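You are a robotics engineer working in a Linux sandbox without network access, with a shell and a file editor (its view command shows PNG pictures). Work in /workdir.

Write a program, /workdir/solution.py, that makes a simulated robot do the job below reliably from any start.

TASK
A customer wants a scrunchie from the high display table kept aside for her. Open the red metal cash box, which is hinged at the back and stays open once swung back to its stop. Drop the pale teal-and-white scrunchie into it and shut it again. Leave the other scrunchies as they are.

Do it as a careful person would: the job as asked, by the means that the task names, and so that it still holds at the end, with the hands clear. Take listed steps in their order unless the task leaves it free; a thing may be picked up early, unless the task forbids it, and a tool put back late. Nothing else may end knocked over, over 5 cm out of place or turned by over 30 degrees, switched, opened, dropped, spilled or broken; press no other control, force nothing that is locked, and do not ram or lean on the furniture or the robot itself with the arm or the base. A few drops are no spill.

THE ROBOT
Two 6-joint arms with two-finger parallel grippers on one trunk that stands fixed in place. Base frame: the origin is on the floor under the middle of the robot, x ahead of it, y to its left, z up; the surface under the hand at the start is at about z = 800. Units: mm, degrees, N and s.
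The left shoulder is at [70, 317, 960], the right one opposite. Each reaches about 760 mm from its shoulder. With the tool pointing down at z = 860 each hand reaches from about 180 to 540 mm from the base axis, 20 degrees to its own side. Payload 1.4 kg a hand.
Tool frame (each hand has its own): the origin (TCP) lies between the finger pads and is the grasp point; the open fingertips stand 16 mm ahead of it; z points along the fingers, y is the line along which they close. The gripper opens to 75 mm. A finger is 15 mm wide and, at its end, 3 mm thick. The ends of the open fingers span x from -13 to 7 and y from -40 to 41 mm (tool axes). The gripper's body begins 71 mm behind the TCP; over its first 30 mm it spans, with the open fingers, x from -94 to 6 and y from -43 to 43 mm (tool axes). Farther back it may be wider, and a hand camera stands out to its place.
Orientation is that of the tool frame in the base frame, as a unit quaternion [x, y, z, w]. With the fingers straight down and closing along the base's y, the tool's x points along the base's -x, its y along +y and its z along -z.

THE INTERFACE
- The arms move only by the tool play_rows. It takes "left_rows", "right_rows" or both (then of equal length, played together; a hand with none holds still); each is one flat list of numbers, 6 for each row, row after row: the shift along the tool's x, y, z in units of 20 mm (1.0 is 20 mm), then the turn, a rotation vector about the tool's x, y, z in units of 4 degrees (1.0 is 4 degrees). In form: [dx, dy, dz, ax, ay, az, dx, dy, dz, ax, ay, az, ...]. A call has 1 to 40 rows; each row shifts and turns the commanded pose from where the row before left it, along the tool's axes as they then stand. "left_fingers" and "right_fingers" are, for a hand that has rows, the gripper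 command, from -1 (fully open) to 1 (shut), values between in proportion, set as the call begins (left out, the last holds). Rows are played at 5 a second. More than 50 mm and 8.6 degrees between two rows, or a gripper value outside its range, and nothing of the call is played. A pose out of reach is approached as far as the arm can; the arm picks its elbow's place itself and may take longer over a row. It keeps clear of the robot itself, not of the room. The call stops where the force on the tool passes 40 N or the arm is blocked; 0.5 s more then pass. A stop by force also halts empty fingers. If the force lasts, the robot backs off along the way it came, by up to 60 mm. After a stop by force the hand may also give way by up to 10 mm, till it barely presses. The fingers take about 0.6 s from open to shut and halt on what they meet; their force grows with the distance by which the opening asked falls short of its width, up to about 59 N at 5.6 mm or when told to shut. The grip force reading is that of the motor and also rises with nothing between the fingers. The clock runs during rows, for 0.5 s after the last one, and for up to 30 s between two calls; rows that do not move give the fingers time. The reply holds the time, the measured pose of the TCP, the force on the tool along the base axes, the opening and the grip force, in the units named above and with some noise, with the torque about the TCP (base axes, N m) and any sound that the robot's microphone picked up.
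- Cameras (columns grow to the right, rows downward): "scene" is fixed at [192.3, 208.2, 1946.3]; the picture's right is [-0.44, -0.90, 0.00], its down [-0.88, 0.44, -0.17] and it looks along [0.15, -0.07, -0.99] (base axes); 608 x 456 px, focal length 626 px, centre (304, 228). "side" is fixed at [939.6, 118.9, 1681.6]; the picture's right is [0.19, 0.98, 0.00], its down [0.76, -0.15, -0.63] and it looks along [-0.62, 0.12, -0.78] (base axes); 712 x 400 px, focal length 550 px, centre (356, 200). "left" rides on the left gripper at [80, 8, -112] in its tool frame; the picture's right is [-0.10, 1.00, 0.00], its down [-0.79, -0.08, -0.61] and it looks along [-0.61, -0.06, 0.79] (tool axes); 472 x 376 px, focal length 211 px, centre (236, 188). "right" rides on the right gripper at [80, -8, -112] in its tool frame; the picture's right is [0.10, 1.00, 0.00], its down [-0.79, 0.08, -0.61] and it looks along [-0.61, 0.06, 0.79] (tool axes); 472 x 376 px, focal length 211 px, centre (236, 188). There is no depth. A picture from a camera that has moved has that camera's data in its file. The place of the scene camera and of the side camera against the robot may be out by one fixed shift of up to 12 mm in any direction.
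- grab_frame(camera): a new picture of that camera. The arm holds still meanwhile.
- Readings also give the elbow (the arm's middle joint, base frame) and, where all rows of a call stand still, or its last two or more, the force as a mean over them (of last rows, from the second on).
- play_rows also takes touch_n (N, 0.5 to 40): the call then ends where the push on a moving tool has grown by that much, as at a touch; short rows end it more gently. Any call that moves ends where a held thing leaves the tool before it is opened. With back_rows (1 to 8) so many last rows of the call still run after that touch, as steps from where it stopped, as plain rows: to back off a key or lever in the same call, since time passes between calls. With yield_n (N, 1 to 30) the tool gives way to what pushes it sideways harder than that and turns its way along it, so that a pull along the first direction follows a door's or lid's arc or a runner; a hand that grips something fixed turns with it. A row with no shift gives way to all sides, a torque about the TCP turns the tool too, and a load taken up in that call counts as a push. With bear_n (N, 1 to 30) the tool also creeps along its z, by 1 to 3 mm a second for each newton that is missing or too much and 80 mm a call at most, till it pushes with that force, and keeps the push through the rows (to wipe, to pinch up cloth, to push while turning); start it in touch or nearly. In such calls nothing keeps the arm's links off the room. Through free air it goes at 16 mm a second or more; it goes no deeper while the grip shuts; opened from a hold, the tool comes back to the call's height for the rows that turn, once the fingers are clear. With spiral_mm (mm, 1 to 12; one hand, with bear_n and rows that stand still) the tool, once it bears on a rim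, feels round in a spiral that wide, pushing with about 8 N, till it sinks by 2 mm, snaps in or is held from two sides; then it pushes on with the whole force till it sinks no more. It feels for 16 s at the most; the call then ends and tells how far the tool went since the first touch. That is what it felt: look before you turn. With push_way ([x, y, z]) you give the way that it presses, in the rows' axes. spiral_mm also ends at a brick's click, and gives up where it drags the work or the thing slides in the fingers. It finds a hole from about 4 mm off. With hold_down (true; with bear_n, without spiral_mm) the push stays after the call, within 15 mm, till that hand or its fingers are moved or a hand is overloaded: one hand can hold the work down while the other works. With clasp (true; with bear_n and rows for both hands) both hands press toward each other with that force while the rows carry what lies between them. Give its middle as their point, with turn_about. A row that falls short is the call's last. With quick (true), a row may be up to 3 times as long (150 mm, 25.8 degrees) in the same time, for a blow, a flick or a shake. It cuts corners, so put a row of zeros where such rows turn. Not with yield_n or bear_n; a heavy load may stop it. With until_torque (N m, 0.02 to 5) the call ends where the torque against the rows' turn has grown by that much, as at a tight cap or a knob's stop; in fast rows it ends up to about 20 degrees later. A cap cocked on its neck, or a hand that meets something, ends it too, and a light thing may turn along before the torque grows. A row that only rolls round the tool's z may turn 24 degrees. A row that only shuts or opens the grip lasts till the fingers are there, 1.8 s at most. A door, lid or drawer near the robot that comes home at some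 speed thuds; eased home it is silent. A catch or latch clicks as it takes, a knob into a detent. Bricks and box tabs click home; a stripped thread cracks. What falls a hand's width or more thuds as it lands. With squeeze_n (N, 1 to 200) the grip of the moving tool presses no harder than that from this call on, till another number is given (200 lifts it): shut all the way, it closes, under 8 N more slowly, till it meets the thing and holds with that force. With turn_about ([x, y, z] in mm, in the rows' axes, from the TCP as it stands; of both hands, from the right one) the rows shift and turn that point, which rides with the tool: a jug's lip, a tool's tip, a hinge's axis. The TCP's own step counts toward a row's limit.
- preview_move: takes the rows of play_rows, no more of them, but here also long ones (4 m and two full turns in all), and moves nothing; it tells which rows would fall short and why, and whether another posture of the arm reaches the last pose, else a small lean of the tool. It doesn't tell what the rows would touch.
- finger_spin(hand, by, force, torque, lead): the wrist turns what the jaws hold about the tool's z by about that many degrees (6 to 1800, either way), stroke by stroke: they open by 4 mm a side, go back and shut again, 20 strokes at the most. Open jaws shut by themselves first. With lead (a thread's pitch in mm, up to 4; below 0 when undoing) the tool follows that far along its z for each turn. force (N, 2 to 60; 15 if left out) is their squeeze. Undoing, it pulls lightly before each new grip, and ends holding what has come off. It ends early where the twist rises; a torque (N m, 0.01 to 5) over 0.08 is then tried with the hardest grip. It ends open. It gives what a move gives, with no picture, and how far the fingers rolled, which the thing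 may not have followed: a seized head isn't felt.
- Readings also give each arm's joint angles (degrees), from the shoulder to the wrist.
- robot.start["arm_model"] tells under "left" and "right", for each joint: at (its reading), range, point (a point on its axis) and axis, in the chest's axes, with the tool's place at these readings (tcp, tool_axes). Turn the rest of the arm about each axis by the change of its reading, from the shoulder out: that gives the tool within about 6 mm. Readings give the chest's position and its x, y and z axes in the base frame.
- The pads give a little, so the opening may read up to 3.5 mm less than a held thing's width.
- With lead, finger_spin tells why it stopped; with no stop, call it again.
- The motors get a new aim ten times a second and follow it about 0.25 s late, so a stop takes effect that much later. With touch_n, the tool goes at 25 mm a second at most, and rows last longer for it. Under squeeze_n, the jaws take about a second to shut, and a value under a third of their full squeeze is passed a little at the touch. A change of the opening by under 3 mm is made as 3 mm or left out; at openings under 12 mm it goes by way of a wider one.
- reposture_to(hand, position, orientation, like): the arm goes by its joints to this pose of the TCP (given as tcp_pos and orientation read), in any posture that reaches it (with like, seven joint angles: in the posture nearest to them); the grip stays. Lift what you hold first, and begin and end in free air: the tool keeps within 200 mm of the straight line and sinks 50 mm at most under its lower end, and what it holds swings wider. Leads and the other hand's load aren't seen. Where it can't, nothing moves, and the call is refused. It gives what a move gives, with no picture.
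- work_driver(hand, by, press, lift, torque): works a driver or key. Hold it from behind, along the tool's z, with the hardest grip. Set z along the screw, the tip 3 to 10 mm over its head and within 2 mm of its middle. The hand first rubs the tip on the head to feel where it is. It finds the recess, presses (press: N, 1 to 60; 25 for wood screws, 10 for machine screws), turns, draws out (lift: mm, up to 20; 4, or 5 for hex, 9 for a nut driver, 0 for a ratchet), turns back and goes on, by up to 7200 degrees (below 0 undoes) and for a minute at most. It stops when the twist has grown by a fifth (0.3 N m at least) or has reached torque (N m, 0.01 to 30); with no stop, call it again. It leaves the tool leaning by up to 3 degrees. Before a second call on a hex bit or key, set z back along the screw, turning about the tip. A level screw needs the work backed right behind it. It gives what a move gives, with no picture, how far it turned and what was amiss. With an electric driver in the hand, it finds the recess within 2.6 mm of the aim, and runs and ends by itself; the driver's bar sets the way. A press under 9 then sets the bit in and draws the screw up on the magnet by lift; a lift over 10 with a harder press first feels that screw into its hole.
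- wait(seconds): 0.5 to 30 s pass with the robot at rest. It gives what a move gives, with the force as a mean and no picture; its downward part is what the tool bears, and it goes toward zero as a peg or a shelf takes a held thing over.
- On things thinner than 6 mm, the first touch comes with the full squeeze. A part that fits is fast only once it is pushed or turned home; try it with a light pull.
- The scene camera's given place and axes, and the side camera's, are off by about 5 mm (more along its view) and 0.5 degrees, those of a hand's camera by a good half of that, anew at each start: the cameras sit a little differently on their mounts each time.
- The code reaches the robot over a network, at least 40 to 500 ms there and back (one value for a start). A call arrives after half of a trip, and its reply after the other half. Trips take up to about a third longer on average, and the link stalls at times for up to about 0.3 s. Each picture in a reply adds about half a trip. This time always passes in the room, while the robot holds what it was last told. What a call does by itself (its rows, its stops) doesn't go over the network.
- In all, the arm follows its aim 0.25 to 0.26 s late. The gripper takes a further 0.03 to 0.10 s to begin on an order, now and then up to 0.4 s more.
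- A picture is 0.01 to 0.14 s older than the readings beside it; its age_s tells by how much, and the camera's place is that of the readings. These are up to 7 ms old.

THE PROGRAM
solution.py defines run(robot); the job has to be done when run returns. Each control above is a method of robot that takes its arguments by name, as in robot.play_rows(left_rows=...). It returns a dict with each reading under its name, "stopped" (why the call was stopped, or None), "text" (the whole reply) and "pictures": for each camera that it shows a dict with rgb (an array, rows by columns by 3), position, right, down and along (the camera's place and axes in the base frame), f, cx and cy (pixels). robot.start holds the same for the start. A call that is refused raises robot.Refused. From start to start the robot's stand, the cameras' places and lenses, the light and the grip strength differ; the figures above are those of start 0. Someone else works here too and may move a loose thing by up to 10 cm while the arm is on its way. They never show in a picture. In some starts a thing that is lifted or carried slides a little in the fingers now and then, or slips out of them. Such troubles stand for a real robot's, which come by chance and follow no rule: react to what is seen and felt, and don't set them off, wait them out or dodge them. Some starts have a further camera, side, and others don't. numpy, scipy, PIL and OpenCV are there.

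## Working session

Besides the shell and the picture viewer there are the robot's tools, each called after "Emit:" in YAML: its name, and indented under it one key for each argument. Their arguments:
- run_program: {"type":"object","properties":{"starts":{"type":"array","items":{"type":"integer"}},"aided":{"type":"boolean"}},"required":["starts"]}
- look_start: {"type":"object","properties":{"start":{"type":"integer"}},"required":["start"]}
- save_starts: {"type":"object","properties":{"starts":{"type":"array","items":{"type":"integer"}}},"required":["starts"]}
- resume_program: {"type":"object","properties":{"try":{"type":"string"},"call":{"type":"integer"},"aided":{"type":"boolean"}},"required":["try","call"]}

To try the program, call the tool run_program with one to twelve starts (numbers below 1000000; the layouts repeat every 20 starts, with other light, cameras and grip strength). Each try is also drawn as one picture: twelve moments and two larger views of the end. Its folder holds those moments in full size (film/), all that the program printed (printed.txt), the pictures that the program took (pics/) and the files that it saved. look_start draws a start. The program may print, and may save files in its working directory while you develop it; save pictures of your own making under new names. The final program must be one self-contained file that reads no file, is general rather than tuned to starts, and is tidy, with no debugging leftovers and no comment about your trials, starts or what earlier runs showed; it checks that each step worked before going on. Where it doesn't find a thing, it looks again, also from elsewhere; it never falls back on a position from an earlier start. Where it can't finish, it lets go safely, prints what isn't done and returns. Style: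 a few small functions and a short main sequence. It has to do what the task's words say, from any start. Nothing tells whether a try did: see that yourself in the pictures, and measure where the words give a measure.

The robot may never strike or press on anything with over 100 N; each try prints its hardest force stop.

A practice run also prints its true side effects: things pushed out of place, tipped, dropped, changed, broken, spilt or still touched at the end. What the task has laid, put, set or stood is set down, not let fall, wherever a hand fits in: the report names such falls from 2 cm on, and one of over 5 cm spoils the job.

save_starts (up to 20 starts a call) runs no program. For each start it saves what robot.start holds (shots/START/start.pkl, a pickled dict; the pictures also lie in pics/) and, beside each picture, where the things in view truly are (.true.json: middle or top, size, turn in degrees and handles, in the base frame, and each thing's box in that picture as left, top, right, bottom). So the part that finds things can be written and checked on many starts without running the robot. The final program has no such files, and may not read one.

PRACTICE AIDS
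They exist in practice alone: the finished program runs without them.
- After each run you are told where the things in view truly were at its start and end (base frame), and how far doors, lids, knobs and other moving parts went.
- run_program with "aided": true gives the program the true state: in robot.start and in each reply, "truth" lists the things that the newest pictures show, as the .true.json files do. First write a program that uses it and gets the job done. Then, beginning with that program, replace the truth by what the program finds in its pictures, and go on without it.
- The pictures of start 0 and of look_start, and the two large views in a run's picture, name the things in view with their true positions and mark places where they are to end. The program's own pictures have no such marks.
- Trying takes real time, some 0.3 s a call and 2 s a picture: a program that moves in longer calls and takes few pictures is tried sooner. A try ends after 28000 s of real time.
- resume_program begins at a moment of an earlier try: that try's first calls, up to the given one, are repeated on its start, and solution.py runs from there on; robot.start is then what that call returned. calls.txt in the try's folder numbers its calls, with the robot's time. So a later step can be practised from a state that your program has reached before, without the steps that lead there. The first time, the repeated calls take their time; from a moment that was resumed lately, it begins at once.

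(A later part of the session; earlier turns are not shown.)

```bash
cd /workdir; cat src/b_move.py; cat src/c_job.py; cat src/z_dev.py; cat tools/o.sh; ls; ls runs | tail -5
```

```text
# ---------------------------------------------------------------- moving

class Unfinished(Exception):
    """A step that could not be done."""


class Arm:
    def __init__(self, side, start):
        self.side = side
        self.note(start)
        self.aim = self.home = self.read
        self.mount = inv(self.read) @ camera_pose(start["pictures"][side])

    def note(self, reply):
        self.read = pose(reply[self.side + "_tcp_pos"])
        self.read[:3, :3] = Rotation.from_quat(reply[self.side + "_orientation"]).as_matrix()
        self.width, self.force = reply[self.side + "_width"], np.array(reply[self.side + "_ft_force"])


def rows_between(start, goal, count):
    """Rows for a straight line with an even turn."""
    step, turn = (goal - start)[:3, 3] / count, turn_of(inv(start) @ goal) / count
    return [np.append(step @ (start @ pose(turn=turn * k))[:3, :3] / 20, turn / 4)
            for k in range(count)]


def shifted(matrix, shift):
    return pose(shift) @ matrix


def jaws(opening):
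    return 1 - opening / 37.5


class Rig:
    """The robot together with the belief about it and its surroundings."""

    def __init__(self, robot):
        self.robot, self.belief, self.clicked = robot, Belief(), False
        self.left, self.right = Arm("left", robot.start), Arm("right", robot.start)
        self.fixed = [name for name in ("scene", "side") if name in robot.start["pictures"]]

    def where(self, arm):
        return self.belief.true(arm.side, arm.read)

    def view(self, camera):
        """A new picture; a hand's camera is first checked against the fingers that it sees."""
        arm = {"left": self.left, "right": self.right}.get(camera)
        picture = self.robot.grab_frame(camera=camera)["pictures"][camera]
        view = View(camera, picture, arm, None if arm is self.left else self.left)
        if arm and arm.width > 40:
            belief, share = view.fit(self.belief, view.gripper[:4], darkness, [], reaches=(10, 6, 3, 3))
            if share > 0.45:
                self.belief = belief
        if arm:
            self.belief.loosen(camera + " wrist", (0.8, 0.8, 0.8, 0.3, 0.3, 0.3))
        return view

    def play(self, paths, step=30, turn=6, still=0, **options):
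        """Takes each arm through its list of poses (as read); tells whether all rows were played."""
        rows = {arm: [] for arm in paths}
        for goals in zip(*paths.values()):
            count = 1 + int(max(max(norm((goal - arm.aim)[:3, 3]) / step,
                                    norm(turn_of(inv(arm.aim) @ goal)) / turn)
                                for arm, goal in zip(paths, goals)))
            for arm, goal in zip(paths, goals):
                rows[arm] += rows_between(arm.aim, goal, count)
                arm.aim = goal
        flat = {arm.side + "_rows": np.ravel(rows[arm]).tolist() + [0.0] * 6 * still for arm in paths}
        for first in range(0, len(next(iter(flat.values()))), 240):
            self.reply = self.robot.play_rows(
                **{name: numbers[first:first + 240] for name, numbers in flat.items()}, **options)
            for arm in (self.left, self.right):
                arm.note(self.reply)
            self.clicked |= "click" in self.reply["text"]
            if self.reply["stopped"] or "out of reach" in self.reply["text"]:
                for arm in paths:
                    arm.aim = arm.read
                return False
        return True

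    def move(self, arm, *goals, **options):
        return self.play({arm: [self.belief.read(arm.side, goal) for goal in goals]}, **options)

    def grip(self, arm, opening, **options):
        options[arm.side + "_fingers"] = jaws(opening)
        self.play({arm: [arm.aim]}, still=5, **options)

    def relax(self, *arms):
        self.play({arm: [arm.read] for arm in arms}, step=8)

    def steepest(self, arm, path, pitches):
        """The first of the pitches at which the arm reaches all the poses of `path(pitch)`."""
        for pitch in pitches:
            goals = [arm.aim] + [self.belief.read(arm.side, goal) for goal in path(pitch)]
            rows = [rows_between(a, b, 1) for a, b in zip(goals, goals[1:])]
            reply = self.robot.preview_move(**{arm.side + "_rows": np.ravel(rows).tolist()})
            if "fall short" not in reply["text"]:
                break
        return pitch


# ---------------------------------------------------------------- finding things

def match_box(view, guesses, reach):
    """Fits the box to a view, starting from the guesses whose shadows suit it best."""
    found = [(*view.search(guess, BOX_PARTS, redness, reach), guess) for guess in guesses]
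    fits = [(score, *view.fit(guess, BOX_PARTS, redness, ["box", "lid"], shift))
            for score, shift, guess in sorted(found, key=lambda entry: -entry[0])[:2]]
    score, fitted, share = max(fits, key=lambda fit: fit[0] + fit[2])
    NOTE("box", view, fitted, BOX_PARTS, redness, score, [round(f[0] + f[2], 2) for f in fits], share)
    return fitted if score > 0.3 and share > 0.35 else None


def box_guesses(belief, loose, lids=(None,), turns=(0,)):
    for turn in turns:
        for lid in lids:
            guess = belief.copy()
            guess["box"] += (0, 0, 0, turn)
            guess.loosen("box", loose)
            if lid is not None:
                guess.reset("lid", lid, 1)
            yield guess


def survey_box(rig):
    """Searches the fixed cameras' views for the box, open or shut; tells whether it was found."""
    found = None
    for view in map(rig.view, rig.fixed):
        if found:
            found = match_box(view, [found], 40) or found
        else:
            guesses = box_guesses(rig.belief, (200, 200, 0, 20), (0, LID_STOP), range(-40, 41, 10))
            found = match_box(view, guesses, 300)
    rig.belief = found or rig.belief
    return bool(found)


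def sight_box(rig, arm, loose=(15, 15, 0, 3), lids=(None,)):
    """Checks the box's place with a hand's camera; tells whether it was near where it was believed."""
    view = rig.view(arm.side)
    found = match_box(view, box_guesses(rig.belief, loose, lids), 40)
    rig.belief = found or rig.belief
    return bool(found)


def find_box(rig):
    """Brings the left hand over the box and finds out how it stands; tells whether it is open."""
    for side in (0, 0, 80, -40):
        rig.move(rig.left, in_box(rig.belief, (-80, side, 190), 0, 72), still=1, left_fingers=-1)
        if sight_box(rig, rig.left, (3, 3, 0, 1), (0, LID_STOP)):
            return rig.belief["lid"][0] > 50
        rig.move(rig.left, ASIDE)
        survey_box(rig)
    raise Unfinished("the cash box was not found")


def match_scrunchie(view, belief, reach):
    score, shift = view.search(belief, SCRUNCHIE_PARTS, tealness, reach)
    size = view.focal / norm(belief["scrunchie"] - view.camera(belief)[:3, 3])
    fitted, share = view.fit(belief, SCRUNCHIE_PARTS, paleness, ["scrunchie", "ruffle"], shift,
                             [3 + 6 * size, 3 + 4 * size, 2 + 4 * size], max(1, 2 * size))
    NOTE("scrunchie", view, fitted, SCRUNCHIE_PARTS, paleness, score, shift, share)
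    return fitted if score > 0.12 and share > 0.35 else None


def survey_scrunchie(rig):
    """Searches the fixed cameras' views for the teal scrunchie; tells whether it was found."""
    found = None
    for view in map(rig.view, rig.fixed):
        guess = rig.belief.copy()
        guess.reset("scrunchie", guess["scrunchie"], (300, 300, 150))
        found = match_scrunchie(view, found or guess, 60 if found else 400) or found
    rig.belief = found or rig.belief
    return bool(found)


def sight_scrunchie(rig, loose, reach):
    view, guess = rig.view("left"), rig.belief.copy()
    guess.loosen("scrunchie", loose)
    found = match_scrunchie(view, guess, reach)
    rig.belief = found or rig.belief
    return bool(found)


# ---------------------------------------------------------------- opening

PIVOT = (-2, 0, 16)
TIP = (3, 0, 16)
ASIDE = hand_pose((210, 470, 1050), 10, 75)
ACROSS = [hand_pose((220, -280, 1000), 20, 75), hand_pose((160, -140, 1000), 40, 52)]


def in_box(belief, place, heading, pitch, roll=0, point=TIP):
    return belief.box() @ hand_pose(place, heading, pitch, roll, point)


def at_lip(belief, angle, pitch=50, out=0):
    """The hand's pose with the fingertips beside the lid's lip, or `out` mm short of it."""
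    return belief.lid(angle) @ hand_pose((-85 - out, 0, 56), 0, pitch - angle, point=PIVOT)


def line_up(rig, goal, sight, far, near, tolerance):
    """Runs the left hand up to `goal(near)` till it arrives true, for its joints stick and sag.

    Gives the shift that makes a command come true, or None if the target is lost from sight.
    """
    lead = np.zeros(3)
    for _ in range(7):
        run_up = [shifted(goal(out), lead) for out in (far, near)]
        if not (rig.move(rig.left, *run_up, step=7, still=2) and sight()):
            return None
        error = (goal(near) - rig.where(rig.left))[:3, 3]
        SAY('servo', error @ rig.belief.box()[:3, :3], lead)
        if np.all(abs(error @ rig.belief.box()[:3, :3]) < tolerance):
            break
        lead += 0.65 * error
    return (rig.belief.true("left", rig.left.aim) - rig.where(rig.left))[:3, 3]


def pinch_lip(rig):
    """Takes the lip by its ends, which fit narrowly between the open fingers."""
    def goal(out):
        return at_lip(rig.belief, 0, out=out)

    def sight():
        return sight_box(rig, rig.left, (1, 1, 0, 0.2), (0,))

    for _ in range(4):
        rig.move(rig.left, goal(45), still=1, left_fingers=-1)
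        found = sight_box(rig, rig.left, (6, 6, 0, 1.5), (0,))
        lead = line_up(rig, goal, sight, 28, 9, (5, 1.1, 2.5)) if found else None
        if lead is None:
            break
        rig.move(rig.left, shifted(goal(-6), lead), step=4, still=1)
        SAY('pushed', apply(inv(rig.belief.box()) @ rig.where(rig.left), PIVOT))
        rig.grip(rig.left, 0, squeeze_n=200)
        SAY('pinch', rig.left.width, apply(inv(rig.belief.box()) @ rig.where(rig.left), PIVOT))
        if holds_lip(rig):
            return True
        rig.grip(rig.left, 75)
    return False


def holds_lip(rig):
    return 65 < rig.left.width < 72.5


def stem_path(belief):
    """The right hand's way to the foot of the box's front, close to the trunk and clear of the displays."""
    return ACROSS + [in_box(belief, (x, y, z), heading, pitch) for x, y, z, heading, pitch in (
        (-205, -160, 140, 32, 45), (-135, -118, 85, 30, 38), (-94, -94, 24, 31, 30))]


def free_catch(rig):
    """Lifts the lip against the right hand, which stems the box's foot: the catch outweighs the box."""
    left, right, axes = rig.left, rig.right, rig.belief.box()[:3, :3]
    rig.move(right, *stem_path(rig.belief)[:-1], still=1, right_fingers=1)
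    sight_box(rig, right, (0, 0, 0, 0))
    rig.move(right, stem_path(rig.belief)[-1], step=12)
    rig.move(right, in_box(rig.belief, (-78, -88, 8), 31, 30), step=4, still=2)
    SHOW(rig, 'stem')
    start = left.read
    for k in range(14):
        before = left.read
        drift = (before - start)[:3, 3] @ axes
        rig.play({left: [shifted(left.aim, axes @ (-3.5, -0.4 * drift[1], 5))],
                  right: [shifted(right.aim, axes @ (3 - 0.3 * drift[0], -1 - 0.3 * drift[1], -3))]},
                 step=4, still=1)
        SHOW(rig, f'pull {k} {left.read[2, 3] - before[2, 3]:.1f}')
        if not holds_lip(rig) or (left.read - before)[2, 3] > 8 or (left.read - start)[2, 3] > 28:
            break
    rise = 45 - (left.read - start)[2, 3]
    rig.play({left: [shifted(left.read, (0, 0, rise))], right: [right.read]}, step=8)
    rig.move(right, *stem_path(rig.belief)[::-1], step=20)
    return holds_lip(rig)


def follow_lid(rig):
    """Updates the box and its lid from the hand on the lip; tells whether the lid alone is lifted."""
    belief = rig.belief
    lip = apply(rig.where(rig.left), PIVOT)
    angle = np.degrees(np.arcsin(np.clip((lip[2] - apply(belief.box(), HINGE)[2]) / 169.5, -1, 1)))
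    belief["box"] += np.append((lip - apply(belief.lid(angle), (-87, 0, 54)))[:2], (0, 0))
    belief.reset("lid", angle, 2)
    foot = rig.view("left").shade(belief, Belief.box, [(-78, y, 14) for y in range(-60, 61, 10)], redness)
    SAY('foot', foot)
    return foot > 0.5 and sight_box(rig, rig.left, (8, 8, 0, 4))


def slide_box(rig, spot):
    """Slides the box by its lip back to its spot, where the lid swings clear of its neighbours."""
    for _ in range(4):
        off = inv(rig.belief.box()) @ spot
        rear = apply(off, HINGE) - HINGE
        SHOW(rig, f'slide {off[:2, 3]} {rear[:2]}')
        if abs(off[0, 3]) < 12 and abs(off[1, 3]) < 6 and abs(rear[1]) < 5:
            break
        goal = spot @ inv(rig.belief.box()) @ rig.belief.true("left", rig.left.aim)
        rig.move(rig.left, goal, step=5, turn=2, still=1)
        follow_lid(rig)


def swing_open(rig):
    """Takes the lip along its arc. The hand tilts along as far as it can, or it rolls off the lip."""
    steep, last = (rig.steepest(rig.left, lambda pitch: [at_lip(rig.belief, angle + 2, pitch + 2)],
                                range(82, 45, -6)) for angle in (85, LID_STOP))
    angles = np.linspace(rig.belief["lid"][0] + 4, LID_STOP, 20)
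    pitches = np.interp(angles, (10, 45, 85, LID_STOP), (50, 78, steep, last))
    rig.move(rig.left, *[at_lip(rig.belief, a, p) for a, p in zip(angles, pitches)],
             step=10, still=2, squeeze_n=30)
    SHOW(rig, f'swing {steep} {last}')


def let_go(rig):
    rig.relax(rig.left)
    rig.grip(rig.left, 75)
    rig.move(rig.left, shifted(rig.where(rig.left), rig.belief.box()[:3, :3] @ (-50, 0, 15)), step=12)


def open_box(rig):
    if find_box(rig):
        return True
    spot = rig.belief.box() @ pose((0, 2, 0))
    freed = pinch_lip(rig) and free_catch(rig)
    if freed and follow_lid(rig):
        slide_box(rig, spot)
        swing_open(rig)
    elif freed:
        rig.move(rig.left, at_lip(rig.belief, 0), step=5)
    let_go(rig)
    return find_box(rig)


# ---------------------------------------------------------------- the scrunchie

def at_scrunchie(belief, centre, pitch, out=0):
    """The hand's pose astride the ring's right wall, or `out` mm short of it."""
    frame = pose(centre, (0, 0, belief["box"][3]))
    slope = np.radians(min(90, pitch + 10))
    place = (-out * np.cos(slope), -29, -11 + out * np.sin(slope))
    return frame @ hand_pose(place, 0, pitch, point=(2, 0, 15))


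def holds_scrunchie(rig):
    return 4 < rig.left.width < 40


def pick_scrunchie(rig):
    left = rig.left

    def goal(out):
        return at_scrunchie(rig.belief, rig.belief["scrunchie"], pitch, out)

    def looks(pitch):
        above = at_scrunchie(rig.belief, rig.belief["scrunchie"], pitch, 80)
        return [shifted(above, rig.belief.box()[:3, :3] @ (-20, side, 0)) for side in (80, 0)]

    pitch = rig.steepest(left, lambda pitch: looks(pitch) + [at_scrunchie(rig.belief, rig.belief["scrunchie"], pitch, 55)],
                         range(78, 45, -5))
    SAY('pitch', pitch)
    rig.belief.reset("ruffle", 2, 4)
    for k, loose, reach in ((0, (60, 60, 30), 150), (1, (1, 1, 0), 40)):
        rig.move(left, looks(pitch)[k], still=1, left_fingers=jaws(54))
        if not sight_scrunchie(rig, loose, reach):
            return None
    lead = line_up(rig, goal, lambda: sight_scrunchie(rig, (1, 1, 0), 30), 60, 35, (3, 3, 5))
    if lead is None:
        return None
    rig.move(left, shifted(goal(0), lead), step=6, still=2)
    SAY('down', apply(inv(rig.belief.scrunchie()) @ rig.where(left), TIP) @ rig.belief.box()[:3, :3], left.force); rig.view('left')
    rig.grip(left, 0, squeeze_n=20)
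    SAY('grip', left.width); rig.view('left')
    rig.move(left, shifted(goal(60), lead), step=10)
    SAY('lift', left.width); rig.view('left')
    return pitch if holds_scrunchie(rig) else None


def lay_scrunchie(rig, pitch):
    left, spot = rig.left, apply(rig.belief.box(), (0, 10, 22))
    if rig.move(left, in_box(rig.belief, (20, 130, 235), 0, pitch), at_scrunchie(rig.belief, spot, pitch, 120), step=20, still=1):
        sight_box(rig, left, (5, 5, 0, 1))
        spot = apply(rig.belief.box(), (0, 10, 22))
        rig.move(left, at_scrunchie(rig.belief, spot, pitch, 30), step=15, still=1)
        lead = (rig.belief.true("left", left.aim) - rig.where(left))[:3, 3]
        rig.move(left, shifted(at_scrunchie(rig.belief, spot, pitch), lead), step=6, still=2)
        SHOW(rig, 'laid')
        rig.grip(left, 54)
        rig.move(left, at_scrunchie(rig.belief, spot, pitch, 60), step=10)
        rig.belief.reset("scrunchie", spot, (20, 20, 5))
        rig.move(left, at_scrunchie(rig.belief, spot, pitch, 120), still=1)


def scrunchie_in_box(rig):
    if not sight_scrunchie(rig, (20, 20, 0), 80):
        return False
    place = apply(inv(rig.belief.box()), rig.belief["scrunchie"])
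    SAY('in box', place)
    return bool(np.all(abs(place) < (50, 90, 40)))


def stow_scrunchie(rig):
    rig.move(rig.left, ASIDE)
    survey_scrunchie(rig)
    pitch = pick_scrunchie(rig)
    if pitch is None:
        return False
    lay_scrunchie(rig, pitch)
    return scrunchie_in_box(rig)


# ---------------------------------------------------------------- shutting

CAGE = 62


def at_edge(belief, angle, pitch, depth, upper, gap=0):
    """The pose with the lid's front edge between the fingers, `depth` mm up the upper or lower pad."""
    edge, pad = ((-80, 55, 78), CAGE / 2 - gap) if upper else ((-83, 55, 53), -CAGE / 2)
    return belief.lid(angle) @ hand_pose(edge, 0, pitch - angle, 90, (3, pad, 16 - depth))


def lower_lid(rig):
    """Tips the lid forward with the upper finger and lets it down on the lower one."""
    left = rig.left
    top = rig.steepest(left, lambda pitch: [at_edge(rig.belief, LID_STOP, pitch, depth, True, 10)
                                            for depth in (-25, 25)], (70, 64, 59, 55, 50, 45))
    SAY('top', top)
    rig.move(left, in_box(rig.belief, (20, 55, 260), 0, top, 45),
             at_edge(rig.belief, LID_STOP, top, -25, True, 10), still=1, left_fingers=jaws(CAGE))
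    sight_box(rig, left, (5, 5, 0, 1), (LID_STOP,))
    rig.move(left, at_edge(rig.belief, LID_STOP, top, 25, True, 10), step=8, still=1)
    SHOW(rig, 'caged')
    rig.move(left, *[at_edge(rig.belief, a, np.interp(a, (80, LID_STOP), (66, top)), 25, True)
                     for a in range(LID_STOP, 74, -5)], step=6)
    SHOW(rig, 'tipped')
    rig.move(left, *[at_edge(rig.belief, a, np.interp(a, (10, 60), (44, 66)), np.interp(a, (10, 60), (17, 30)), False)
                     for a in range(60, 9, -5)], step=9, still=1)
    SHOW(rig, 'low')
    rig.move(left, at_edge(rig.belief, 3, 44, 15, False), step=5, still=1)
    SHOW(rig, 'down')
    for _ in range(2):
        if rig.move(left, at_edge(rig.belief, 1, 44, -22, False), step=4, left_fingers=-1):
            break
    SHOW(rig, 'out')
    rig.move(left, in_box(rig.belief, (-90, 40, 140), 0, 60, 70))


def press_lid(rig):
    left = rig.left
    rig.move(left, in_box(rig.belief, (-58, 0, 120), 0, 85), left_fingers=1)
    rig.move(left, in_box(rig.belief, (-58, 0, 84), 0, 85), step=8, still=1)
    for k in range(12):
        if rig.clicked or left.force[2] > 30:
            break
        rig.play({left: [shifted(left.aim, (0, 0, -6))]}, step=4)
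        SHOW(rig, f'press {k}')
    rig.move(left, in_box(rig.belief, (-58, 0, 130), 0, 85), step=15)


def shut_box(rig):
    rig.clicked = False
    if rig.belief["lid"][0] > 50:
        lower_lid(rig)
    if find_box(rig):
        return False
    if not rig.clicked:
        press_lid(rig)
    return not find_box(rig) and rig.clicked


def run(robot):
    rig = Rig(robot)
    rig.belief["box"], rig.belief["scrunchie"] = (400, 150, 0, 0), (400, 300, 930)
    survey_box(rig)
    survey_scrunchie(rig)
    rig.view("right")
    rig.move(rig.left, ASIDE)
    SAY('open', open_box(rig))
    if rig.belief["lid"][0] < 50: return
    SAY('stow', stow_scrunchie(rig))
    SAY('shut', shut_box(rig))
    SHOW(rig, 'end')


# ---- development hooks
import pickle
np.set_printoptions(precision=1, suppress=True, linewidth=200)
LOG = []; OUT = []; FITS = []; TRUTH = {}
def SAY(*a): OUT.append(' '.join(f'{x:.1f}' if isinstance(x, float) else str(x) for x in a))
def NOTE(what, view, fitted, parts, colour, score, shift, share):
    im = cv2.resize(view.rgb, None, fx=2, fy=2, interpolation=cv2.INTER_CUBIC).clip(0, 255); im = (255 * (im / 255.) ** .7).astype(np.uint8)
    for fr, p, n in view.outline(fitted, parts, view.gripper):
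        if not len(p): continue
        at = view.pixels(fitted, fr, p); off = view.edges(colour, at, n, 3)
        for u, o in zip(at, off): cv2.circle(im, tuple(np.int32(((u + .5) * 2 - .5) * 8)), 10, (0, 255, 0) if abs(o) < 1.5 else (255, 255, 0) if np.isfinite(o) else (0, 128, 255), -1, cv2.LINE_AA, 3)
    k = len(FITS); FITS.append(k); cv2.imwrite(f'fit{k:03d}.jpg', im[..., ::-1])
    t = TRUTH.get('cash box'); e = ''
    if what == 'box':
        e = f"lid {fitted['lid'][0]:.1f}"
        if t: e += f"/{TRUTH.get('cash box lid', {}).get('now')} err {fitted['box'] - [*t['centre'][:2], 0, t['yaw'] + 90]}"
    else: e = str(fitted['ruffle']) + (f" err {fitted['scrunchie'] - TRUTH['c0'] * [1, 1, 0] - [40, 230.5, 971]}" if 'c0' in TRUTH else '')
    SAY(f'  fit{k} {what[:3]} {view.name} {score:.2f} {np.array(shift)} sh {share:.2f}', e)
def SHOW(rig, text):
    R = rig.belief.box()[:3, :3]; r = rig.reply; t = TRUTH.get('cash box'); o = ''
    for a in (rig.left, rig.right):
        if a is rig.left or text[:4] in ('stem', 'pull'):
            o += f" {a.side[0]} {apply(inv(rig.belief.box()) @ rig.where(a), TIP)} F{np.array(r.get(a.side + '_mean force', r[a.side + '_ft_force'])) @ R} w{a.width}"
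    if t: o += f" box {(np.array(t['centre']) - TRUTH['c0']) @ R} {t['yaw'] + 79} {t['tilt']} lid {TRUTH.get('cash box lid', {}).get('now')}"
    SAY(text, o)
class Spy:
    def __init__(s, robot): s.r = robot; s.start = robot.start; s.Refused = robot.Refused; s.keep(robot.start)
    def keep(s, r):
        LOG.append(r)
        for t in r.get('truth', []):
            TRUTH[t['name']] = t
            if t['name'] == 'cash box': TRUTH.setdefault('c0', np.array(t['centre']))
        if r is not s.start:
            for x in r['text'].split('\n'):
                if not x.startswith(('time', 'left_', 'right_', 'chest', 'left joints', 'right joints', 'every row', 'stops so far')) and 'taken' not in r: SAY('  !', len(LOG) - 1, x.replace('out of reach, approached as far as the arm can', 'OOR')[:100])
    def __getattr__(s, name):
        def call(**kw):
            r = getattr(s.r, name)(**kw); s.keep(r); return r
        return call
plain_run = run
def run(robot):
    try: plain_run(Spy(robot))
    finally:
        open('out.txt', 'w').write('\n'.join(OUT) + '\n'); pickle.dump(LOG, open('log.pkl', 'wb'))
# compact view of a run's logs
for d in /workdir/runs/$1*; do echo "== $(basename $d) $(cat $d/printed.txt | tail -5)"; grep -E "$2" $d/out.txt | grep -v "would fall short" | cut -c1-${3:-150}; done
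body.py
head.py
lib0.py
mk.sh
mkx.sh
pics
runs
shots
solution.py
src
start0
tools
view
023_start3
024_start1
024_start4
024_start5
024_start6
```

```bash
cd /workdir; sh tools/o.sh 024 'stem|pull|pinch|slide|foot|!' 190 | head -90; sh tools/o.sh 023 'stem|pull|pinch|slide|foot' 190; sh tools/o.sh 021 'stem|pull|pinch|slide|foot' 190
```

```text
== 024_start1 
pinch 69.8 [-89.5  -1.7  52.4]
stem  l [-93.1  -1.8  49.4] F[-6.2 -0.1  2.2] w69.8 r [-84.8 -89.5   9.1] F[-7.2 -6.3  2.6] w0.0 box [0.2 1.  1. ] 0.0 0 lid 0.0
pull 0 0.0  l [-92.5  -0.9  49.4] F[ 2.2 -0.3 -4.8] w69.8 r [-83.6 -87.3   8.9] F[-8.5 -6.9  4. ] w0.0 box [1.5 2.8 1. ] 0.0 0 lid 0.0
pull 1 0.2  l [-92.8  -0.8  49.6] F[  6.   -0.3 -10.3] w69.8 r [-83.1 -85.6   8.7] F[-9.5 -6.7  4.3] w0.0 box [1.6 3.8 1. ] 0.0 0 lid 0.0
pull 2 1.6  l [-95.    1.9  51.1] F[  9.1  -1.2 -12. ] w69.8 r [-83.5 -80.9   9.2] F[-10.9  -7.1   5.6] w0.0 box [-0.7  8.2  1. ] 1.0 0 lid 0.1
pull 3 2.7  l [-97.6   5.8  53.7] F[  9.4   1.1 -15.6] w69.8 r [-84.5 -75.1  10.4] F[-11.9  -8.5   7.7] w0.0 box [-2.9 13.6  2. ] 2.0 1 lid 0.1
pull 4 3.1  l [-100.     9.4   56.9] F[ 11.5   4.1 -17.5] w69.8 r [-84.8 -70.4  12.1] F[-15.3  -7.8   9. ] w0.0 box [-6.  20.2  4. ] 4.0 2 lid 0.1
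pull 5 3.5  l [-100.5   11.9   60.4] F[ 13.9   5.  -19.5] w69.8 r [-83.2 -68.   14.1] F[-16.9  -8.7   9.4] w0.0 box [-7.  26.4  7. ] 5.0 3 lid 0.1
pull 6 4.3  l [-101.1   14.1   64.9] F[ 13.5   8.7 -20.8] w69.8 r [-81.9 -64.6  16.1] F[-17.6  -8.6  11.2] w0.0 box [-8.2 31.6 10. ] 7.0 4 lid 0.1
pull 7 4.3  l [-101.7   16.    69.3] F[ 16.9   8.2 -21.7] w69.8 r [-80.2 -62.5  18.8] F[-20.   -9.7  12.5] w0.0 box [-9.4 36.9 13. ] 9.0 5 lid 0.1
pull 8 4.8  l [-101.8   17.6   74.3] F[ 17.6  10.5 -22.3] w69.8 r [-78.9 -59.6  21.8] F[-22.  -10.9  13.5] w0.0 box [-11.6  42.3  16. ] 11.0 7 lid 0.1
pull 9 5.2  l [-102.4   18.9   79.7] F[ 18.4  12.7 -24. ] w69.8 r [-77.6 -57.   24.9] F[-24.9 -12.1  15.3] w0.0 box [-13.   46.6  19. ] 12.0 8 lid 0.1
foot 0.3231376
== 024_start4 
pinch 69.8 [-88.7  -0.9  51.9]
stem  l [-92.2  -0.5  49. ] F[-3.6  1.   0.8] w69.8 r [-86.6 -90.    6.4] F[-9.5 -8.3  2.2] w0.0 box [1.2 0.8 1. ] 0.0 0 lid -0.0
pull 0 0.3  l [-91.8  -0.1  49.3] F[ 1.4  0.5 -5.2] w69.8 r [-85.  -88.9   6.2] F[-9.9 -7.   3.2] w0.0 box [1.6 2.7 1. ] 0.0 0 lid 0.0
pull 1 0.3  l [-92.    0.6  49.6] F[ 6.9 -0.7 -9.9] w69.8 r [-84.  -86.9   6.3] F[-9.9 -7.   5.4] w0.0 box [2.  4.7 1. ] 1.0 0 lid 0.1
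pull 2 1.5  l [-94.2   4.3  51.1] F[  9.6  -0.2 -12.5] w69.8 r [-84.4 -81.9   6.8] F[-8.6 -4.4  5. ] w0.0 box [-0.  10.2  1. ] 1.0 0 lid 0.1
pull 3 5.8  l [-96.1  10.4  56.9] F[  7.9   0.5 -12. ] w69.8 r [-84.2 -74.3  10.2] F[-12.1  -4.4   6.5] w0.0 box [-0.4 18.4  1. ] 2.0 0 lid 0.0
pull 4 1.1  l [-97.3  11.2  58. ] F[ 12.1   4.9 -16.2] w69.4 r [-83.5 -72.2  10.7] F[-15.   -6.7   7.9] w0.0 box [-1.8 21.8  1. ] 4.0 0 lid 0.1
pull 5 2.9  l [-98.5  12.4  61. ] F[ 12.9   4.7 -18.8] w69.4 r [-81.9 -69.9  12.6] F[-15.7  -7.    9.6] w0.0 box [-3.9 26.3  2. ] 5.0 1 lid 0.1
pull 6 3.9  l [-98.8  14.   65. ] F[ 15.6   7.5 -20.1] w69.4 r [-80.3 -67.5  14.9] F[-18.   -8.4  11.5] w0.0 box [-4.  31.4  5. ] 7.0 2 lid 0.1
pull 7 4.4  l [-98.9  15.4  69.5] F[ 18.    8.  -22.9] w69.4 r [-78.3 -65.   17.6] F[-20.9 -10.   12.6] w0.0 box [-5.1 35.7  7. ] 8.0 3 lid 0.1
pull 8 4.0  l [-99.   16.2  73.6] F[ 20.6   9.6 -22.9] w69.4 r [-76.6 -62.7  20.4] F[-22.7 -10.4  14.1] w0.0 box [-6.3 40.  10. ] 10.0 5 lid 0.1
pull 9 5.0  l [-99.   17.2  78.8] F[ 21.4  12.4 -23.4] w69.4 r [-74.8 -60.3  24. ] F[-25.7 -11.4  15.2] w0.0 box [-7.5 44.3 14. ] 12.0 6 lid 0.1
foot 0.395443
== 024_start5 
pinch 69.7 [-87.8  -0.2  52.8]
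stem  l [-86.7   2.1  49.7] F[-0.   4.1  0.3] w69.5 r [-90.2 -86.6   9.5] F[-11.   -9.2   6.3] w0.0 box [6.2 5.9 1. ] 1.0 0 lid -0.0
pull 0 0.4  l [-86.6   3.4  50.2] F[ 6.8  3.5 -6.1] w69.5 r [-88.5 -84.5   8.9] F[-11.8  -9.5   6.2] w0.0 box [6.6 7.9 1. ] 1.0 0 lid 0.0
pull 1 0.5  l [-87.    5.7  50.7] F[  9.9   2.5 -10.7] w69.7 r [-87.6 -80.8   8.6] F[-11.2  -8.7   7.5] w0.0 box [ 6.4 12.   1. ] 2.0 0 lid 0.0
pull 2 0.5  l [-90.5   8.9  51.1] F[ 10.1   4.  -13.5] w69.7 r [-88.3 -76.1   8. ] F[-11.1  -5.    6.5] w0.0 box [ 2.6 18.8  1. ] 4.0 0 lid 0.1
pull 3 2.2  l [-92.6  12.4  53.4] F[ 12.7   2.9 -16.9] w69.7 r [-88.4 -71.9   8.6] F[-14.9  -7.8   9.3] w0.0 box [ 0.6 24.3  2. ] 5.0 1 lid 0.1
pull 4 3.7  l [-94.2  15.1  57.2] F[ 14.7   5.6 -18. ] w69.7 r [-88.1 -68.1  10.3] F[-17.   -8.5  10.1] w0.0 box [-1.4 29.8  5. ] 6.0 2 lid 0.1
pull 5 3.8  l [-95.   17.1  61.2] F[ 14.8   7.3 -19.5] w69.7 r [-87.1 -64.4  12.3] F[-19.2  -8.9  11.8] w0.0 box [-2.4 35.1  8. ] 7.0 3 lid 0.1
  ! 25 stopped in row 3 (right hand): the force on the tool passed its limit at 40 N (the readings are from
pull 6 4.7  l [-97.6  15.2  65.9] F[-4.1  3.5 -4.2] w69.7 r [-88.6 -64.    9.4] F[ 0.1  0.5 -0.2] w0.0 box [-7.3 36.   9. ] 11.0 5 lid 0.1
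pull 7 0.0  l [-98.5  13.9  65.9] F[ 3.7  6.8 -8.5] w69.7 r [-88.1 -64.9   8.8] F[-4.  -2.9  2.9] w0.0 box [-8.3 36.2  9. ] 12.0 5 lid 0.1
pull 8 1.4  l [-100.8   13.3   67.4] F[  5.6   4.8 -11.2] w69.7 r [-88.9 -65.3   8.5] F[-8.4 -4.8  5.5] w0.0 box [-11.3  36.8  10. ] 13.0 5 lid 0.1
pull 9 2.3  l [-102.7   14.3   69.7] F[  7.5   5.2 -13.1] w69.7 r [-89.2 -63.7   9.1] F[-14.5  -6.1   7. ] w0.0 box [-13.7  40.3  12. ] 14.0 6 lid 0.1
pull 10 4.2  l [-104.2   16.7   74.1] F[  9.6   7.1 -14.4] w69.7 r [-88.  -59.1  10. ] F[-15.3  -5.7   9.3] w0.0 box [-15.5  46.8  15. ] 16.0 7 lid 0.2
  ! 30 the right forearm leant on something, up to 16 N
  ! 30 stopped in row 4 (left hand): the held thing left the tool; the commanded pose is now the measured o
pull 11 16.7  l [-110.8   -3.1   90.7] F[ 0.1  3.  -0.2] w0.0 r [-86.9 -58.7   9.8] F[-1.6 -0.3  1.3] w0.0 box [-16.4  46.9   7. ] 19.0 5 lid -0.0
  ! 32 right hand OOR: row 6 (row 6: the arm would meet the other arm; short by 6.0 mm and 1.0 degrees)
  ! 33 left hand OOR: row 1 (row 1: the arm would meet the other arm; short by 6.0 mm and 1.0 degrees)
  ! 35 left hand OOR: row 1 (row 1: the arm would meet the other arm; short by 11.0 mm and 0.0 degrees)
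== 024_start6 
pinch 69.6 [-87.2   1.2  54.1]
stem  l [-85.    2.9  50.7] F[-1.5  1.2  1. ] w69.6 r [-90.2 -85.5   7.6] F[-8.9 -3.8  4.6] w0.0 box [6.9 3.7 1. ] 1.0 0 lid -0.0
pull 0 0.6  l [-85.7   1.9  51.3] F[ 3.5 -0.4 -5.7] w69.6 r [-90.3 -84.1   4.5] F[-9.  -3.   3.7] w0.0 box [7.9 3.5 1. ] 1.0 0 lid 0.0
pull 1 0.6  l [-86.2   3.3  51.9] F[  6.6  -2.1 -12.8] w69.6 r [-89.2 -81.8   3.2] F[-9.7 -3.7  4.9] w0.0 box [7.5 6.6 1. ] 2.0 0 lid 0.1
pull 2 2.5  l [-88.2   6.8  54.4] F[  9.1  -0.1 -13.9] w69.6 r [-88.  -76.6   3.2] F[-11.5  -2.5   7.2] w0.0 box [ 4.8 13.3  2. ] 4.0 1 lid 0.1
pull 3 3.5  l [-89.5   8.2  57.9] F[ 10.2  -0.1 -14.6] w69.8 r [-86.4 -73.9   3.8] F[-12.3  -3.1   7.3] w0.0 box [ 3.7 17.6  3. ] 5.0 2 lid 0.1
pull 4 7.2  l [-90.6   8.6  65.3] F[ 11.3   1.7 -12.8] w69.8 r [-83.9 -73.2   2.1] F[-15.3  -3.2   8.1] w0.0 box [ 3.3 20.8  1. ] 7.0 0 lid 4.5
pull 5 10.1  l [-88.    6.8  75.6] F[ 9.5  1.6 -8. ] w69.8 r [-78.7 -75.5  -0. ] F[-14.8  -4.4   8.2] w0.0 box [ 3.7 22.7  1. ] 9.0 0 lid 8.2
foot 1.0
slide [ -8.9 -24.8] [ -9.9 -37.8]  l [-89.1  -3.6  87.5] F[ 2.1 -1.8 -6.1] w69.5 box [ 4.9 22.7  1. ] 10.0 0 lid 12.3
foot 1.0
slide [ -2.8 -16.1] [ -3.2 -24.4]  l [-88.9  -0.3  89.7] F[ 2.8  3.5 -3.7] w69.6 box [-0.3 16.8  1. ] 5.0 0 lid 13.2
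  ! 32 heard: click
  ! 32 stopped in row 4 (left hand): the held thing left the tool; the commanded pose is now the measured o
foot 0.9276333
slide [7.  1.6] [ 6.6 -6.7]  l [-84.5   0.8  95.6] F[ 1.  -0.7  0.1] w0.0 box [ 0.9 10.2  1. ] 6.0 0 lid -0.0
foot 1.0
slide [ 0.8 -7.4] [  0.3 -15.7]  l [-84.4   1.1  95.7] F[-0.7 -4.1  1. ] w0.0 box [ 0.9 10.2  1. ] 6.0 0 lid -0.0
foot 1.0
== 023_start3 
pinch 69.6 [-86.5   0.7  50.2]
stem  l [-90.3   0.6  47.1] F[-5.   3.1  1.1] w69.6 r [-86.4 -89.3   3.4] F[-4.5 -2.1  2.5] w0.0 box [0. 0. 1.] 0.0 0 lid -0.0
pull 0 0.5  l [-91.3  -0.4  47.6] F[ 0.9  0.3 -5. ] w69.6 r [-85.9 -86.7   1.8] F[-5.5 -1.9  2.2] w0.0 box [ 1.  -0.2  1. ] 0.0 0 lid 0.0
pull 1 1.5  l [-92.2  -1.3  49.1] F[ 4.8 -1.5 -9.7] w69.6 r [-85.7 -81.9   1.8] F[-6.3 -1.9  3.6] w0.0 box [0. 0. 1.] 0.0 0 lid 0.4
pull 2 10.0  l [-91.5  -2.1  59.3] F[ 4.7  0.9 -5.9] w69.7 r [-84.2 -77.8   1.6] F[-8.5 -2.   5.2] w0.0 box [0.2 1.  1. ] 1.0 0 lid 3.8
foot 1.0
slide [ 4.2 -1.5] [ 4.1 -4.7]  l [-88.3   1.5  84.2] F[ 1.8 -1.9 -4.8] w69.8 box [-2.7  1.7  1. ] 1.0 0 lid 12.4
== 021_start2 
pinch 69.7 [-88.4  -0.6  51.1]
stem  l [-92.3  -0.5  48.2] F[-7.3  0.3  2.2] w69.7 r [-84.7 -82.    6.5] F[-4.  -2.8  2.4] w0.0 box [0. 0. 1.] 0.0 0 lid -0.0
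pull 0 0.4  l [-92.5  -0.6  48.6] F[-1.5 -1.2 -2.2] w69.7 r [-84.  -79.5   4.6] F[-4.3 -2.   3.3] w0.0 box [0. 0. 1.] 0.0 0 lid 0.0
pull 1 1.1  l [-92.7  -1.2  49.7] F[ 4.4 -3.  -8.9] w69.7 r [-83.8 -74.3   4.5] F[-6.1 -1.7  2.5] w0.0 box [0. 0. 1.] 0.0 0 lid 0.1
pull 2 2.6  l [-93.7  -0.2  52.3] F[  7.1  -2.5 -12.2] w69.7 r [-84.  -69.5   4.6] F[-8.9 -4.6  6.6] w0.0 box [-1.6  2.3  2. ] 0.0 1 lid 0.1
pull 3 2.8  l [-95.3   3.9  55.1] F[  8.6   0.2 -15.2] w69.7 r [-84.7 -64.1   5.7] F[-10.3  -4.1   7.8] w0.0 box [-3.5  8.8  3. ] 1.0 2 lid 0.1
pull 4 2.6  l [-96.7   7.6  57.8] F[  9.3   1.9 -15.9] w69.7 r [-83.9 -59.5   6.5] F[-12.2  -4.6   8.2] w0.0 box [-4.4 15.   4. ] 3.0 3 lid 0.1
pull 5 4.2  l [-96.3  10.2  62.1] F[ 11.9   1.9 -18. ] w69.7 r [-82.5 -55.5   8.6] F[-15.   -4.6   9.7] w0.0 box [-4.5 20.1  7. ] 4.0 4 lid 0.2
pull 6 18.7  l [-94.    8.5  81.2] F[ 5.4  5.5 -6.7] w69.7 r [-79.8 -60.5   3.5] F[-14.1  -3.9  10.3] w0.0 box [-6.5 20.5  8. ] 5.0 5 lid 5.8
foot 1.0
slide [  0.1 -20.3] [ -0.2 -28.3]  l [-89.5   0.4  87.7] F[ 2.4 -0.3 -3.2] w69.7 box [-8.1 22.2  1. ] 6.0 0 lid 12.7
foot 1.0
slide [ -0.2 -17.1] [ -0.4 -23.8]  l [-90.3   0.2  88.5] F[-1.6  5.8 -2.7] w69.7 box [-8.  19.8  1. ] 5.0 0 lid 12.8
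foot 1.0
slide [-0.9 -7.7] [-0.9 -9.7]  l [-90.8  -0.5  87.3] F[-0.9  8.2 -3.9] w69.7 box [-6.7 11.7  2. ] 2.0 1 lid 12.4
foot 1.0
slide [0.8 0.6] [ 0.8 -0.2]  l [-90.4   1.8  87.6] F[-0.2  6.8 -2.4] w69.7 box [-8.2  4.7  1. ] 1.0 0 lid 12.6
```

View /workdir/start0/pics/000_side.png

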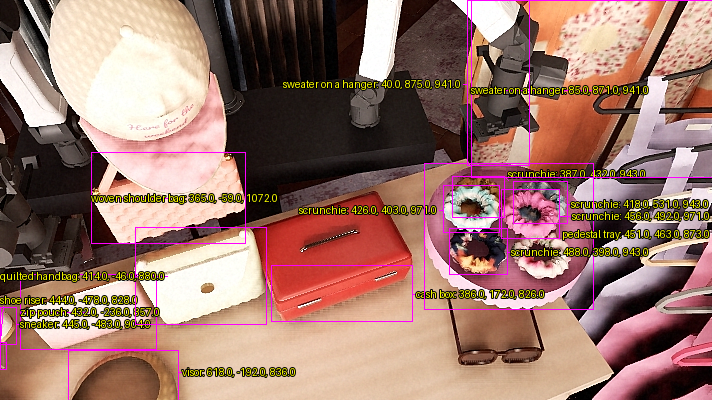

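View /workdir/start0/pics/000_scene.png

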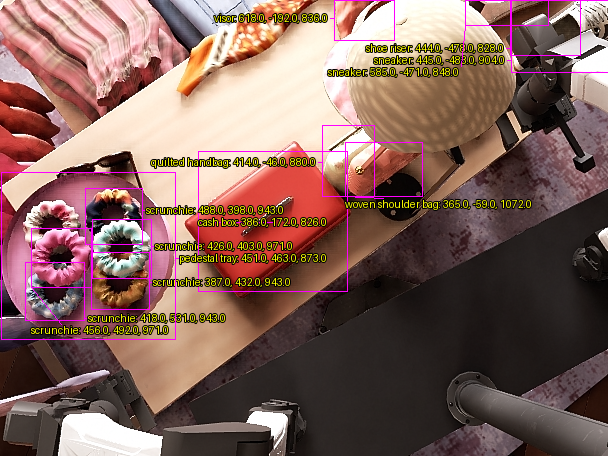

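```bash
cd /workdir; ls runs/024_start1 runs/024_start1/film runs/024_start1/pics; ls runs/024_start5/film; cat runs/024_start5/calls.txt | cut -c1-150 | head -40; cat tools/coll.py | head -80; cat tools/kin.py
```

```text
runs/024_start1:
calls.txt
film
film.png
fit000.jpg
fit001.jpg
fit002.jpg
fit003.jpg
fit004.jpg
fit005.jpg
fit006.jpg
fit007.jpg
fit008.jpg
log.pkl
out.txt
pics
printed.txt
solution.py

runs/024_start1/film:
00_0s.png
01_0s.png
02_4s.png
03_10s.png
04_18s.png
05_23s.png
06_34s.png
07_40s.png
08_45s.png
09_56s.png
10_62s.png
11_65s.png

runs/024_start1/pics:
000_left.json
000_left.png
000_right.json
000_right.png
000_scene.json
000_scene.png
000_side.json
000_side.png
001_scene.json
001_scene.png
002_side.json
002_side.png
003_scene.json
003_scene.png
004_side.json
004_side.png
005_right.json
005_right.png
009_left.json
009_left.png
011_left.json
011_left.png
014_left.json
014_left.png
020_right.json
020_right.png
039_left.json
039_left.png
046_left.json
046_left.png
00_0s.png
01_0s.png
02_10s.png
03_18s.png
04_23s.png
05_28s.png
06_40s.png
07_45s.png
08_52s.png
09_57s.png
10_68s.png
11_68s.png
1 0.1 s grab_frame
2 3.1 s grab_frame
3 3.8 s grab_frame
4 4.2 s grab_frame
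5 4.7 s grab_frame
6 7.3 s play_rows
7 10.3 s play_rows
8 10.3 s grab_frame
9 14.6 s play_rows
10 14.7 s grab_frame
11 18.2 s play_rows
12 18.3 s grab_frame
13 21.4 s play_rows
14 23.4 s play_rows
15 28.3 s play_rows
16 28.4 s grab_frame
17 31.6 s play_rows
18 33.8 s play_rows
19 35.0 s play_rows
20 36.1 s play_rows
21 37.3 s play_rows
22 38.5 s play_rows
23 39.6 s play_rows
24 40.8 s play_rows
25 42.3 s play_rows
26 43.7 s play_rows
27 45.1 s play_rows
28 46.5 s play_rows
29 47.9 s play_rows
30 49.2 s play_rows
31 50.0 s play_rows
32 52.0 s play_rows
33 52.7 s play_rows
34 54.9 s play_rows
35 55.7 s play_rows
36 57.4 s play_rows
37 57.5 s grab_frame
38 62.3 s play_rows
39 62.3 s grab_frame
40 64.9 s grab_frame
from common import *
from kin import *
from scipy.spatial import cKDTree
np.set_printoptions(precision=0,suppress=True,linewidth=200)
st=load(0); Rb=Rot.from_euler('z',11,degrees=True).as_matrix()
K={h:Kin(st,h) for h in('left','right')}
def cap(a,b,r,n=None):
    a,b=np.array(a,float),np.array(b,float); n=n or max(2,int(np.linalg.norm(b-a)/max(r/2,5)))
    return np.c_[np.linspace(a,b,n),np.full(n,r)]
def handpts(w,h):
    P=[]
    for z,x0,x1,t in((0,-16,7,4),(-15,-27,7,7),(-36,-41,7,15),(-53,-65,7,23),(-68,-88,7,30)):
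        for s in(1,-1):
            for y in (w/2+2,w/2+t-2): P.append(cap((x0+2,s*y,z),(x1-2,s*y,z),2))
    for y in(-35,-12,12,35): P.append(cap((-86,y,-79),(-2,y,-79),8))
    P+=[cap((-44,0,-110),(-44,0,-180),31),cap((-14,0,-122),(80,0,-122),6),np.array([[86,8 if h=='left' else -8,-120,16]])]
    return np.vstack(P)
def arm(h,p,R,w,q0=None):
    k=K[h]; q,e=k.ik(p,R,q0)
    if e>1: return None,q
    _,_,P,A=k.fk(q,True); H=handpts(w,h); H[:,:3]=H[:,:3]@R.T+p
    J5=p+R@[-44,0,-190]; W=p+R@[-44,0,-240]
    W=P[3]+A[3]*((J5-P[3])@A[3]); E=P[2]+A[2]*((W-P[2])@A[2]); up=A[4]*np.sign(A[4]@np.cross(A[3],J5-W)*SG[h])
    return np.vstack([H,cap(J5,J5+up*70,33),cap(W-A[3]*15,W+A[3]*15,36),cap(W,E,35)]),q
SG={'left':1,'right':1}
for h in K:
    k=K[h]; p,R=np.array(st[h+'_tcp_pos']),tool(0,90,0); _,q=arm(h,p,R,75); _,_,P,A=k.fk(q,True); J5=p+R@[-44,0,-190]; W=P[3]+A[3]*((J5-P[3])@A[3])
    out=np.r_[(p-P[0])[:2],0]; up=A[4]*np.sign(A[4]@np.cross(A[3],J5-W)); SG[h]=np.sign(up@out)
def boxd(X,lo,hi): return np.linalg.norm(np.maximum(np.maximum(np.array(lo)-X[:,:3],X[:,:3]-hi),0),axis=1)-X[:,3]
def clear(X,c):
    Y=X.copy(); Y[:,:3]=(X[:,:3]-c)@Rb
    return dict(pole=boxd(Y,(-158,-224,0),(-146,-212,470)).min(),bag=boxd(Y,(-85,-323,175),(-44,-122,370)).min(),hb=boxd(Y,(-47,-313,0),(18,-127,160)).min(),
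      plat=boxd(X,(-200,-450,700),(160,450,PLAT)).min(),table=boxd(Y,(-160,-600,-40),(300,400,0)).min(),hat=boxd(Y,(-170,-330,440),(60,-130,560)).min())
def between(A,B): return (np.linalg.norm(A[:,None,:3]-B[None,:,:3],axis=2)-A[:,None,3]-B[None,:,3]).min()
PLAT=880
if __name__=='__main__':
    res={}
    for c in((386,172,800),(457,243,800)):
        c=np.array(c,float); R=tool(11,52,0); LA,q=arm('left',c+Rb@[-83,0,57]-R@[-2,0,16],R,66); print(q,{k:round(v) for k,v in clear(LA,c).items()})
        for l in(-20,-45,-70,-95):
          for hd in(10,20,30,40):
            q=None
            for ph in(25,32,40,50):
              for roll in(-90,-45,0,45,90):
                R=tool(11+hd,ph,roll); A,q=arm('right',c+Rb@[-80,l,20]-R@[3,0,16],R,0,q)
                key=(l,hd,ph,roll)
                if A is None: res.setdefault(key,[]).append(dict(ik=-99)); q=None; continue
                d=clear(A,c); d['left']=between(A,LA); d['table']+=15
                Y=A.copy(); Y[:,:3]=(A[:,:3]-c)@Rb; d['lid']=boxd(Y,(-83,-125,50),(83,125,82)).min()+20
                res.setdefault(key,[]).append(d)
    sc=sorted(((min(min(d.values()) for d in v),k,v) for k,v in res.items()),key=lambda t:-t[0])
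    for s,k,v in sc[:22]: print(round(s),k,{n:round(min(d[n] for d in v)) for n in v[0]})
import numpy as np
from scipy.spatial.transform import Rotation as Rot
from scipy.optimize import least_squares
class Kin:
    def __init__(s,start,hand='left'):
        m=start['arm_model'][hand]; s.idx=[0,1,3,4,5,6]
        s.at=np.array(m['at'])[s.idx]; s.rng=np.array(m['range'])[s.idx]
        s.pt=np.array(m['point'])[s.idx]+start['chest position']; s.ax=np.array(m['axis'])[s.idx]
        s.ax/=np.linalg.norm(s.ax,axis=1)[:,None]
        s.tcp=np.array(m['tcp'])+start['chest position']; s.R=Rot.from_matrix(np.array(m['tool_axes']).T).as_matrix()
    def fk(s,q,full=False):
        R=np.eye(3); t=np.zeros(3); P=[];A=[]
        for a,p,d in zip(s.ax,s.pt,np.radians(np.asarray(q)-s.at)):
            P.append(R@p+t);A.append(R@a)
            r=Rot.from_rotvec(a*d).as_matrix(); t=t+R@(p-r@p); R=R@r
        if full: return R@s.tcp+t,R@s.R,np.array(P),np.array(A)
        return R@s.tcp+t,R@s.R
    def ik(s,p,R,q0=None):
        q0=s.at if q0 is None else q0
        def res(q):
            a,b=s.fk(q); return np.r_[a-p,200*Rot.from_matrix(b@R.T).as_rotvec()]
        r=least_squares(res,np.clip(q0,s.rng[:,0]+1e-3,s.rng[:,1]-1e-3),bounds=(s.rng[:,0],s.rng[:,1]))
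        return r.x,np.linalg.norm(r.fun)
def tool(yaw,pitch,roll):
    """yaw: heading, pitch: below horizontal (90 = down), roll about tool z"""
    R0=np.array([[-1,0,0],[0,1,0],[0,0,-1.]])
    return Rot.from_euler('z',yaw,degrees=True).as_matrix()@Rot.from_euler('y',pitch-90,degrees=True).as_matrix()@R0@Rot.from_euler('z',roll,degrees=True).as_matrix()
```

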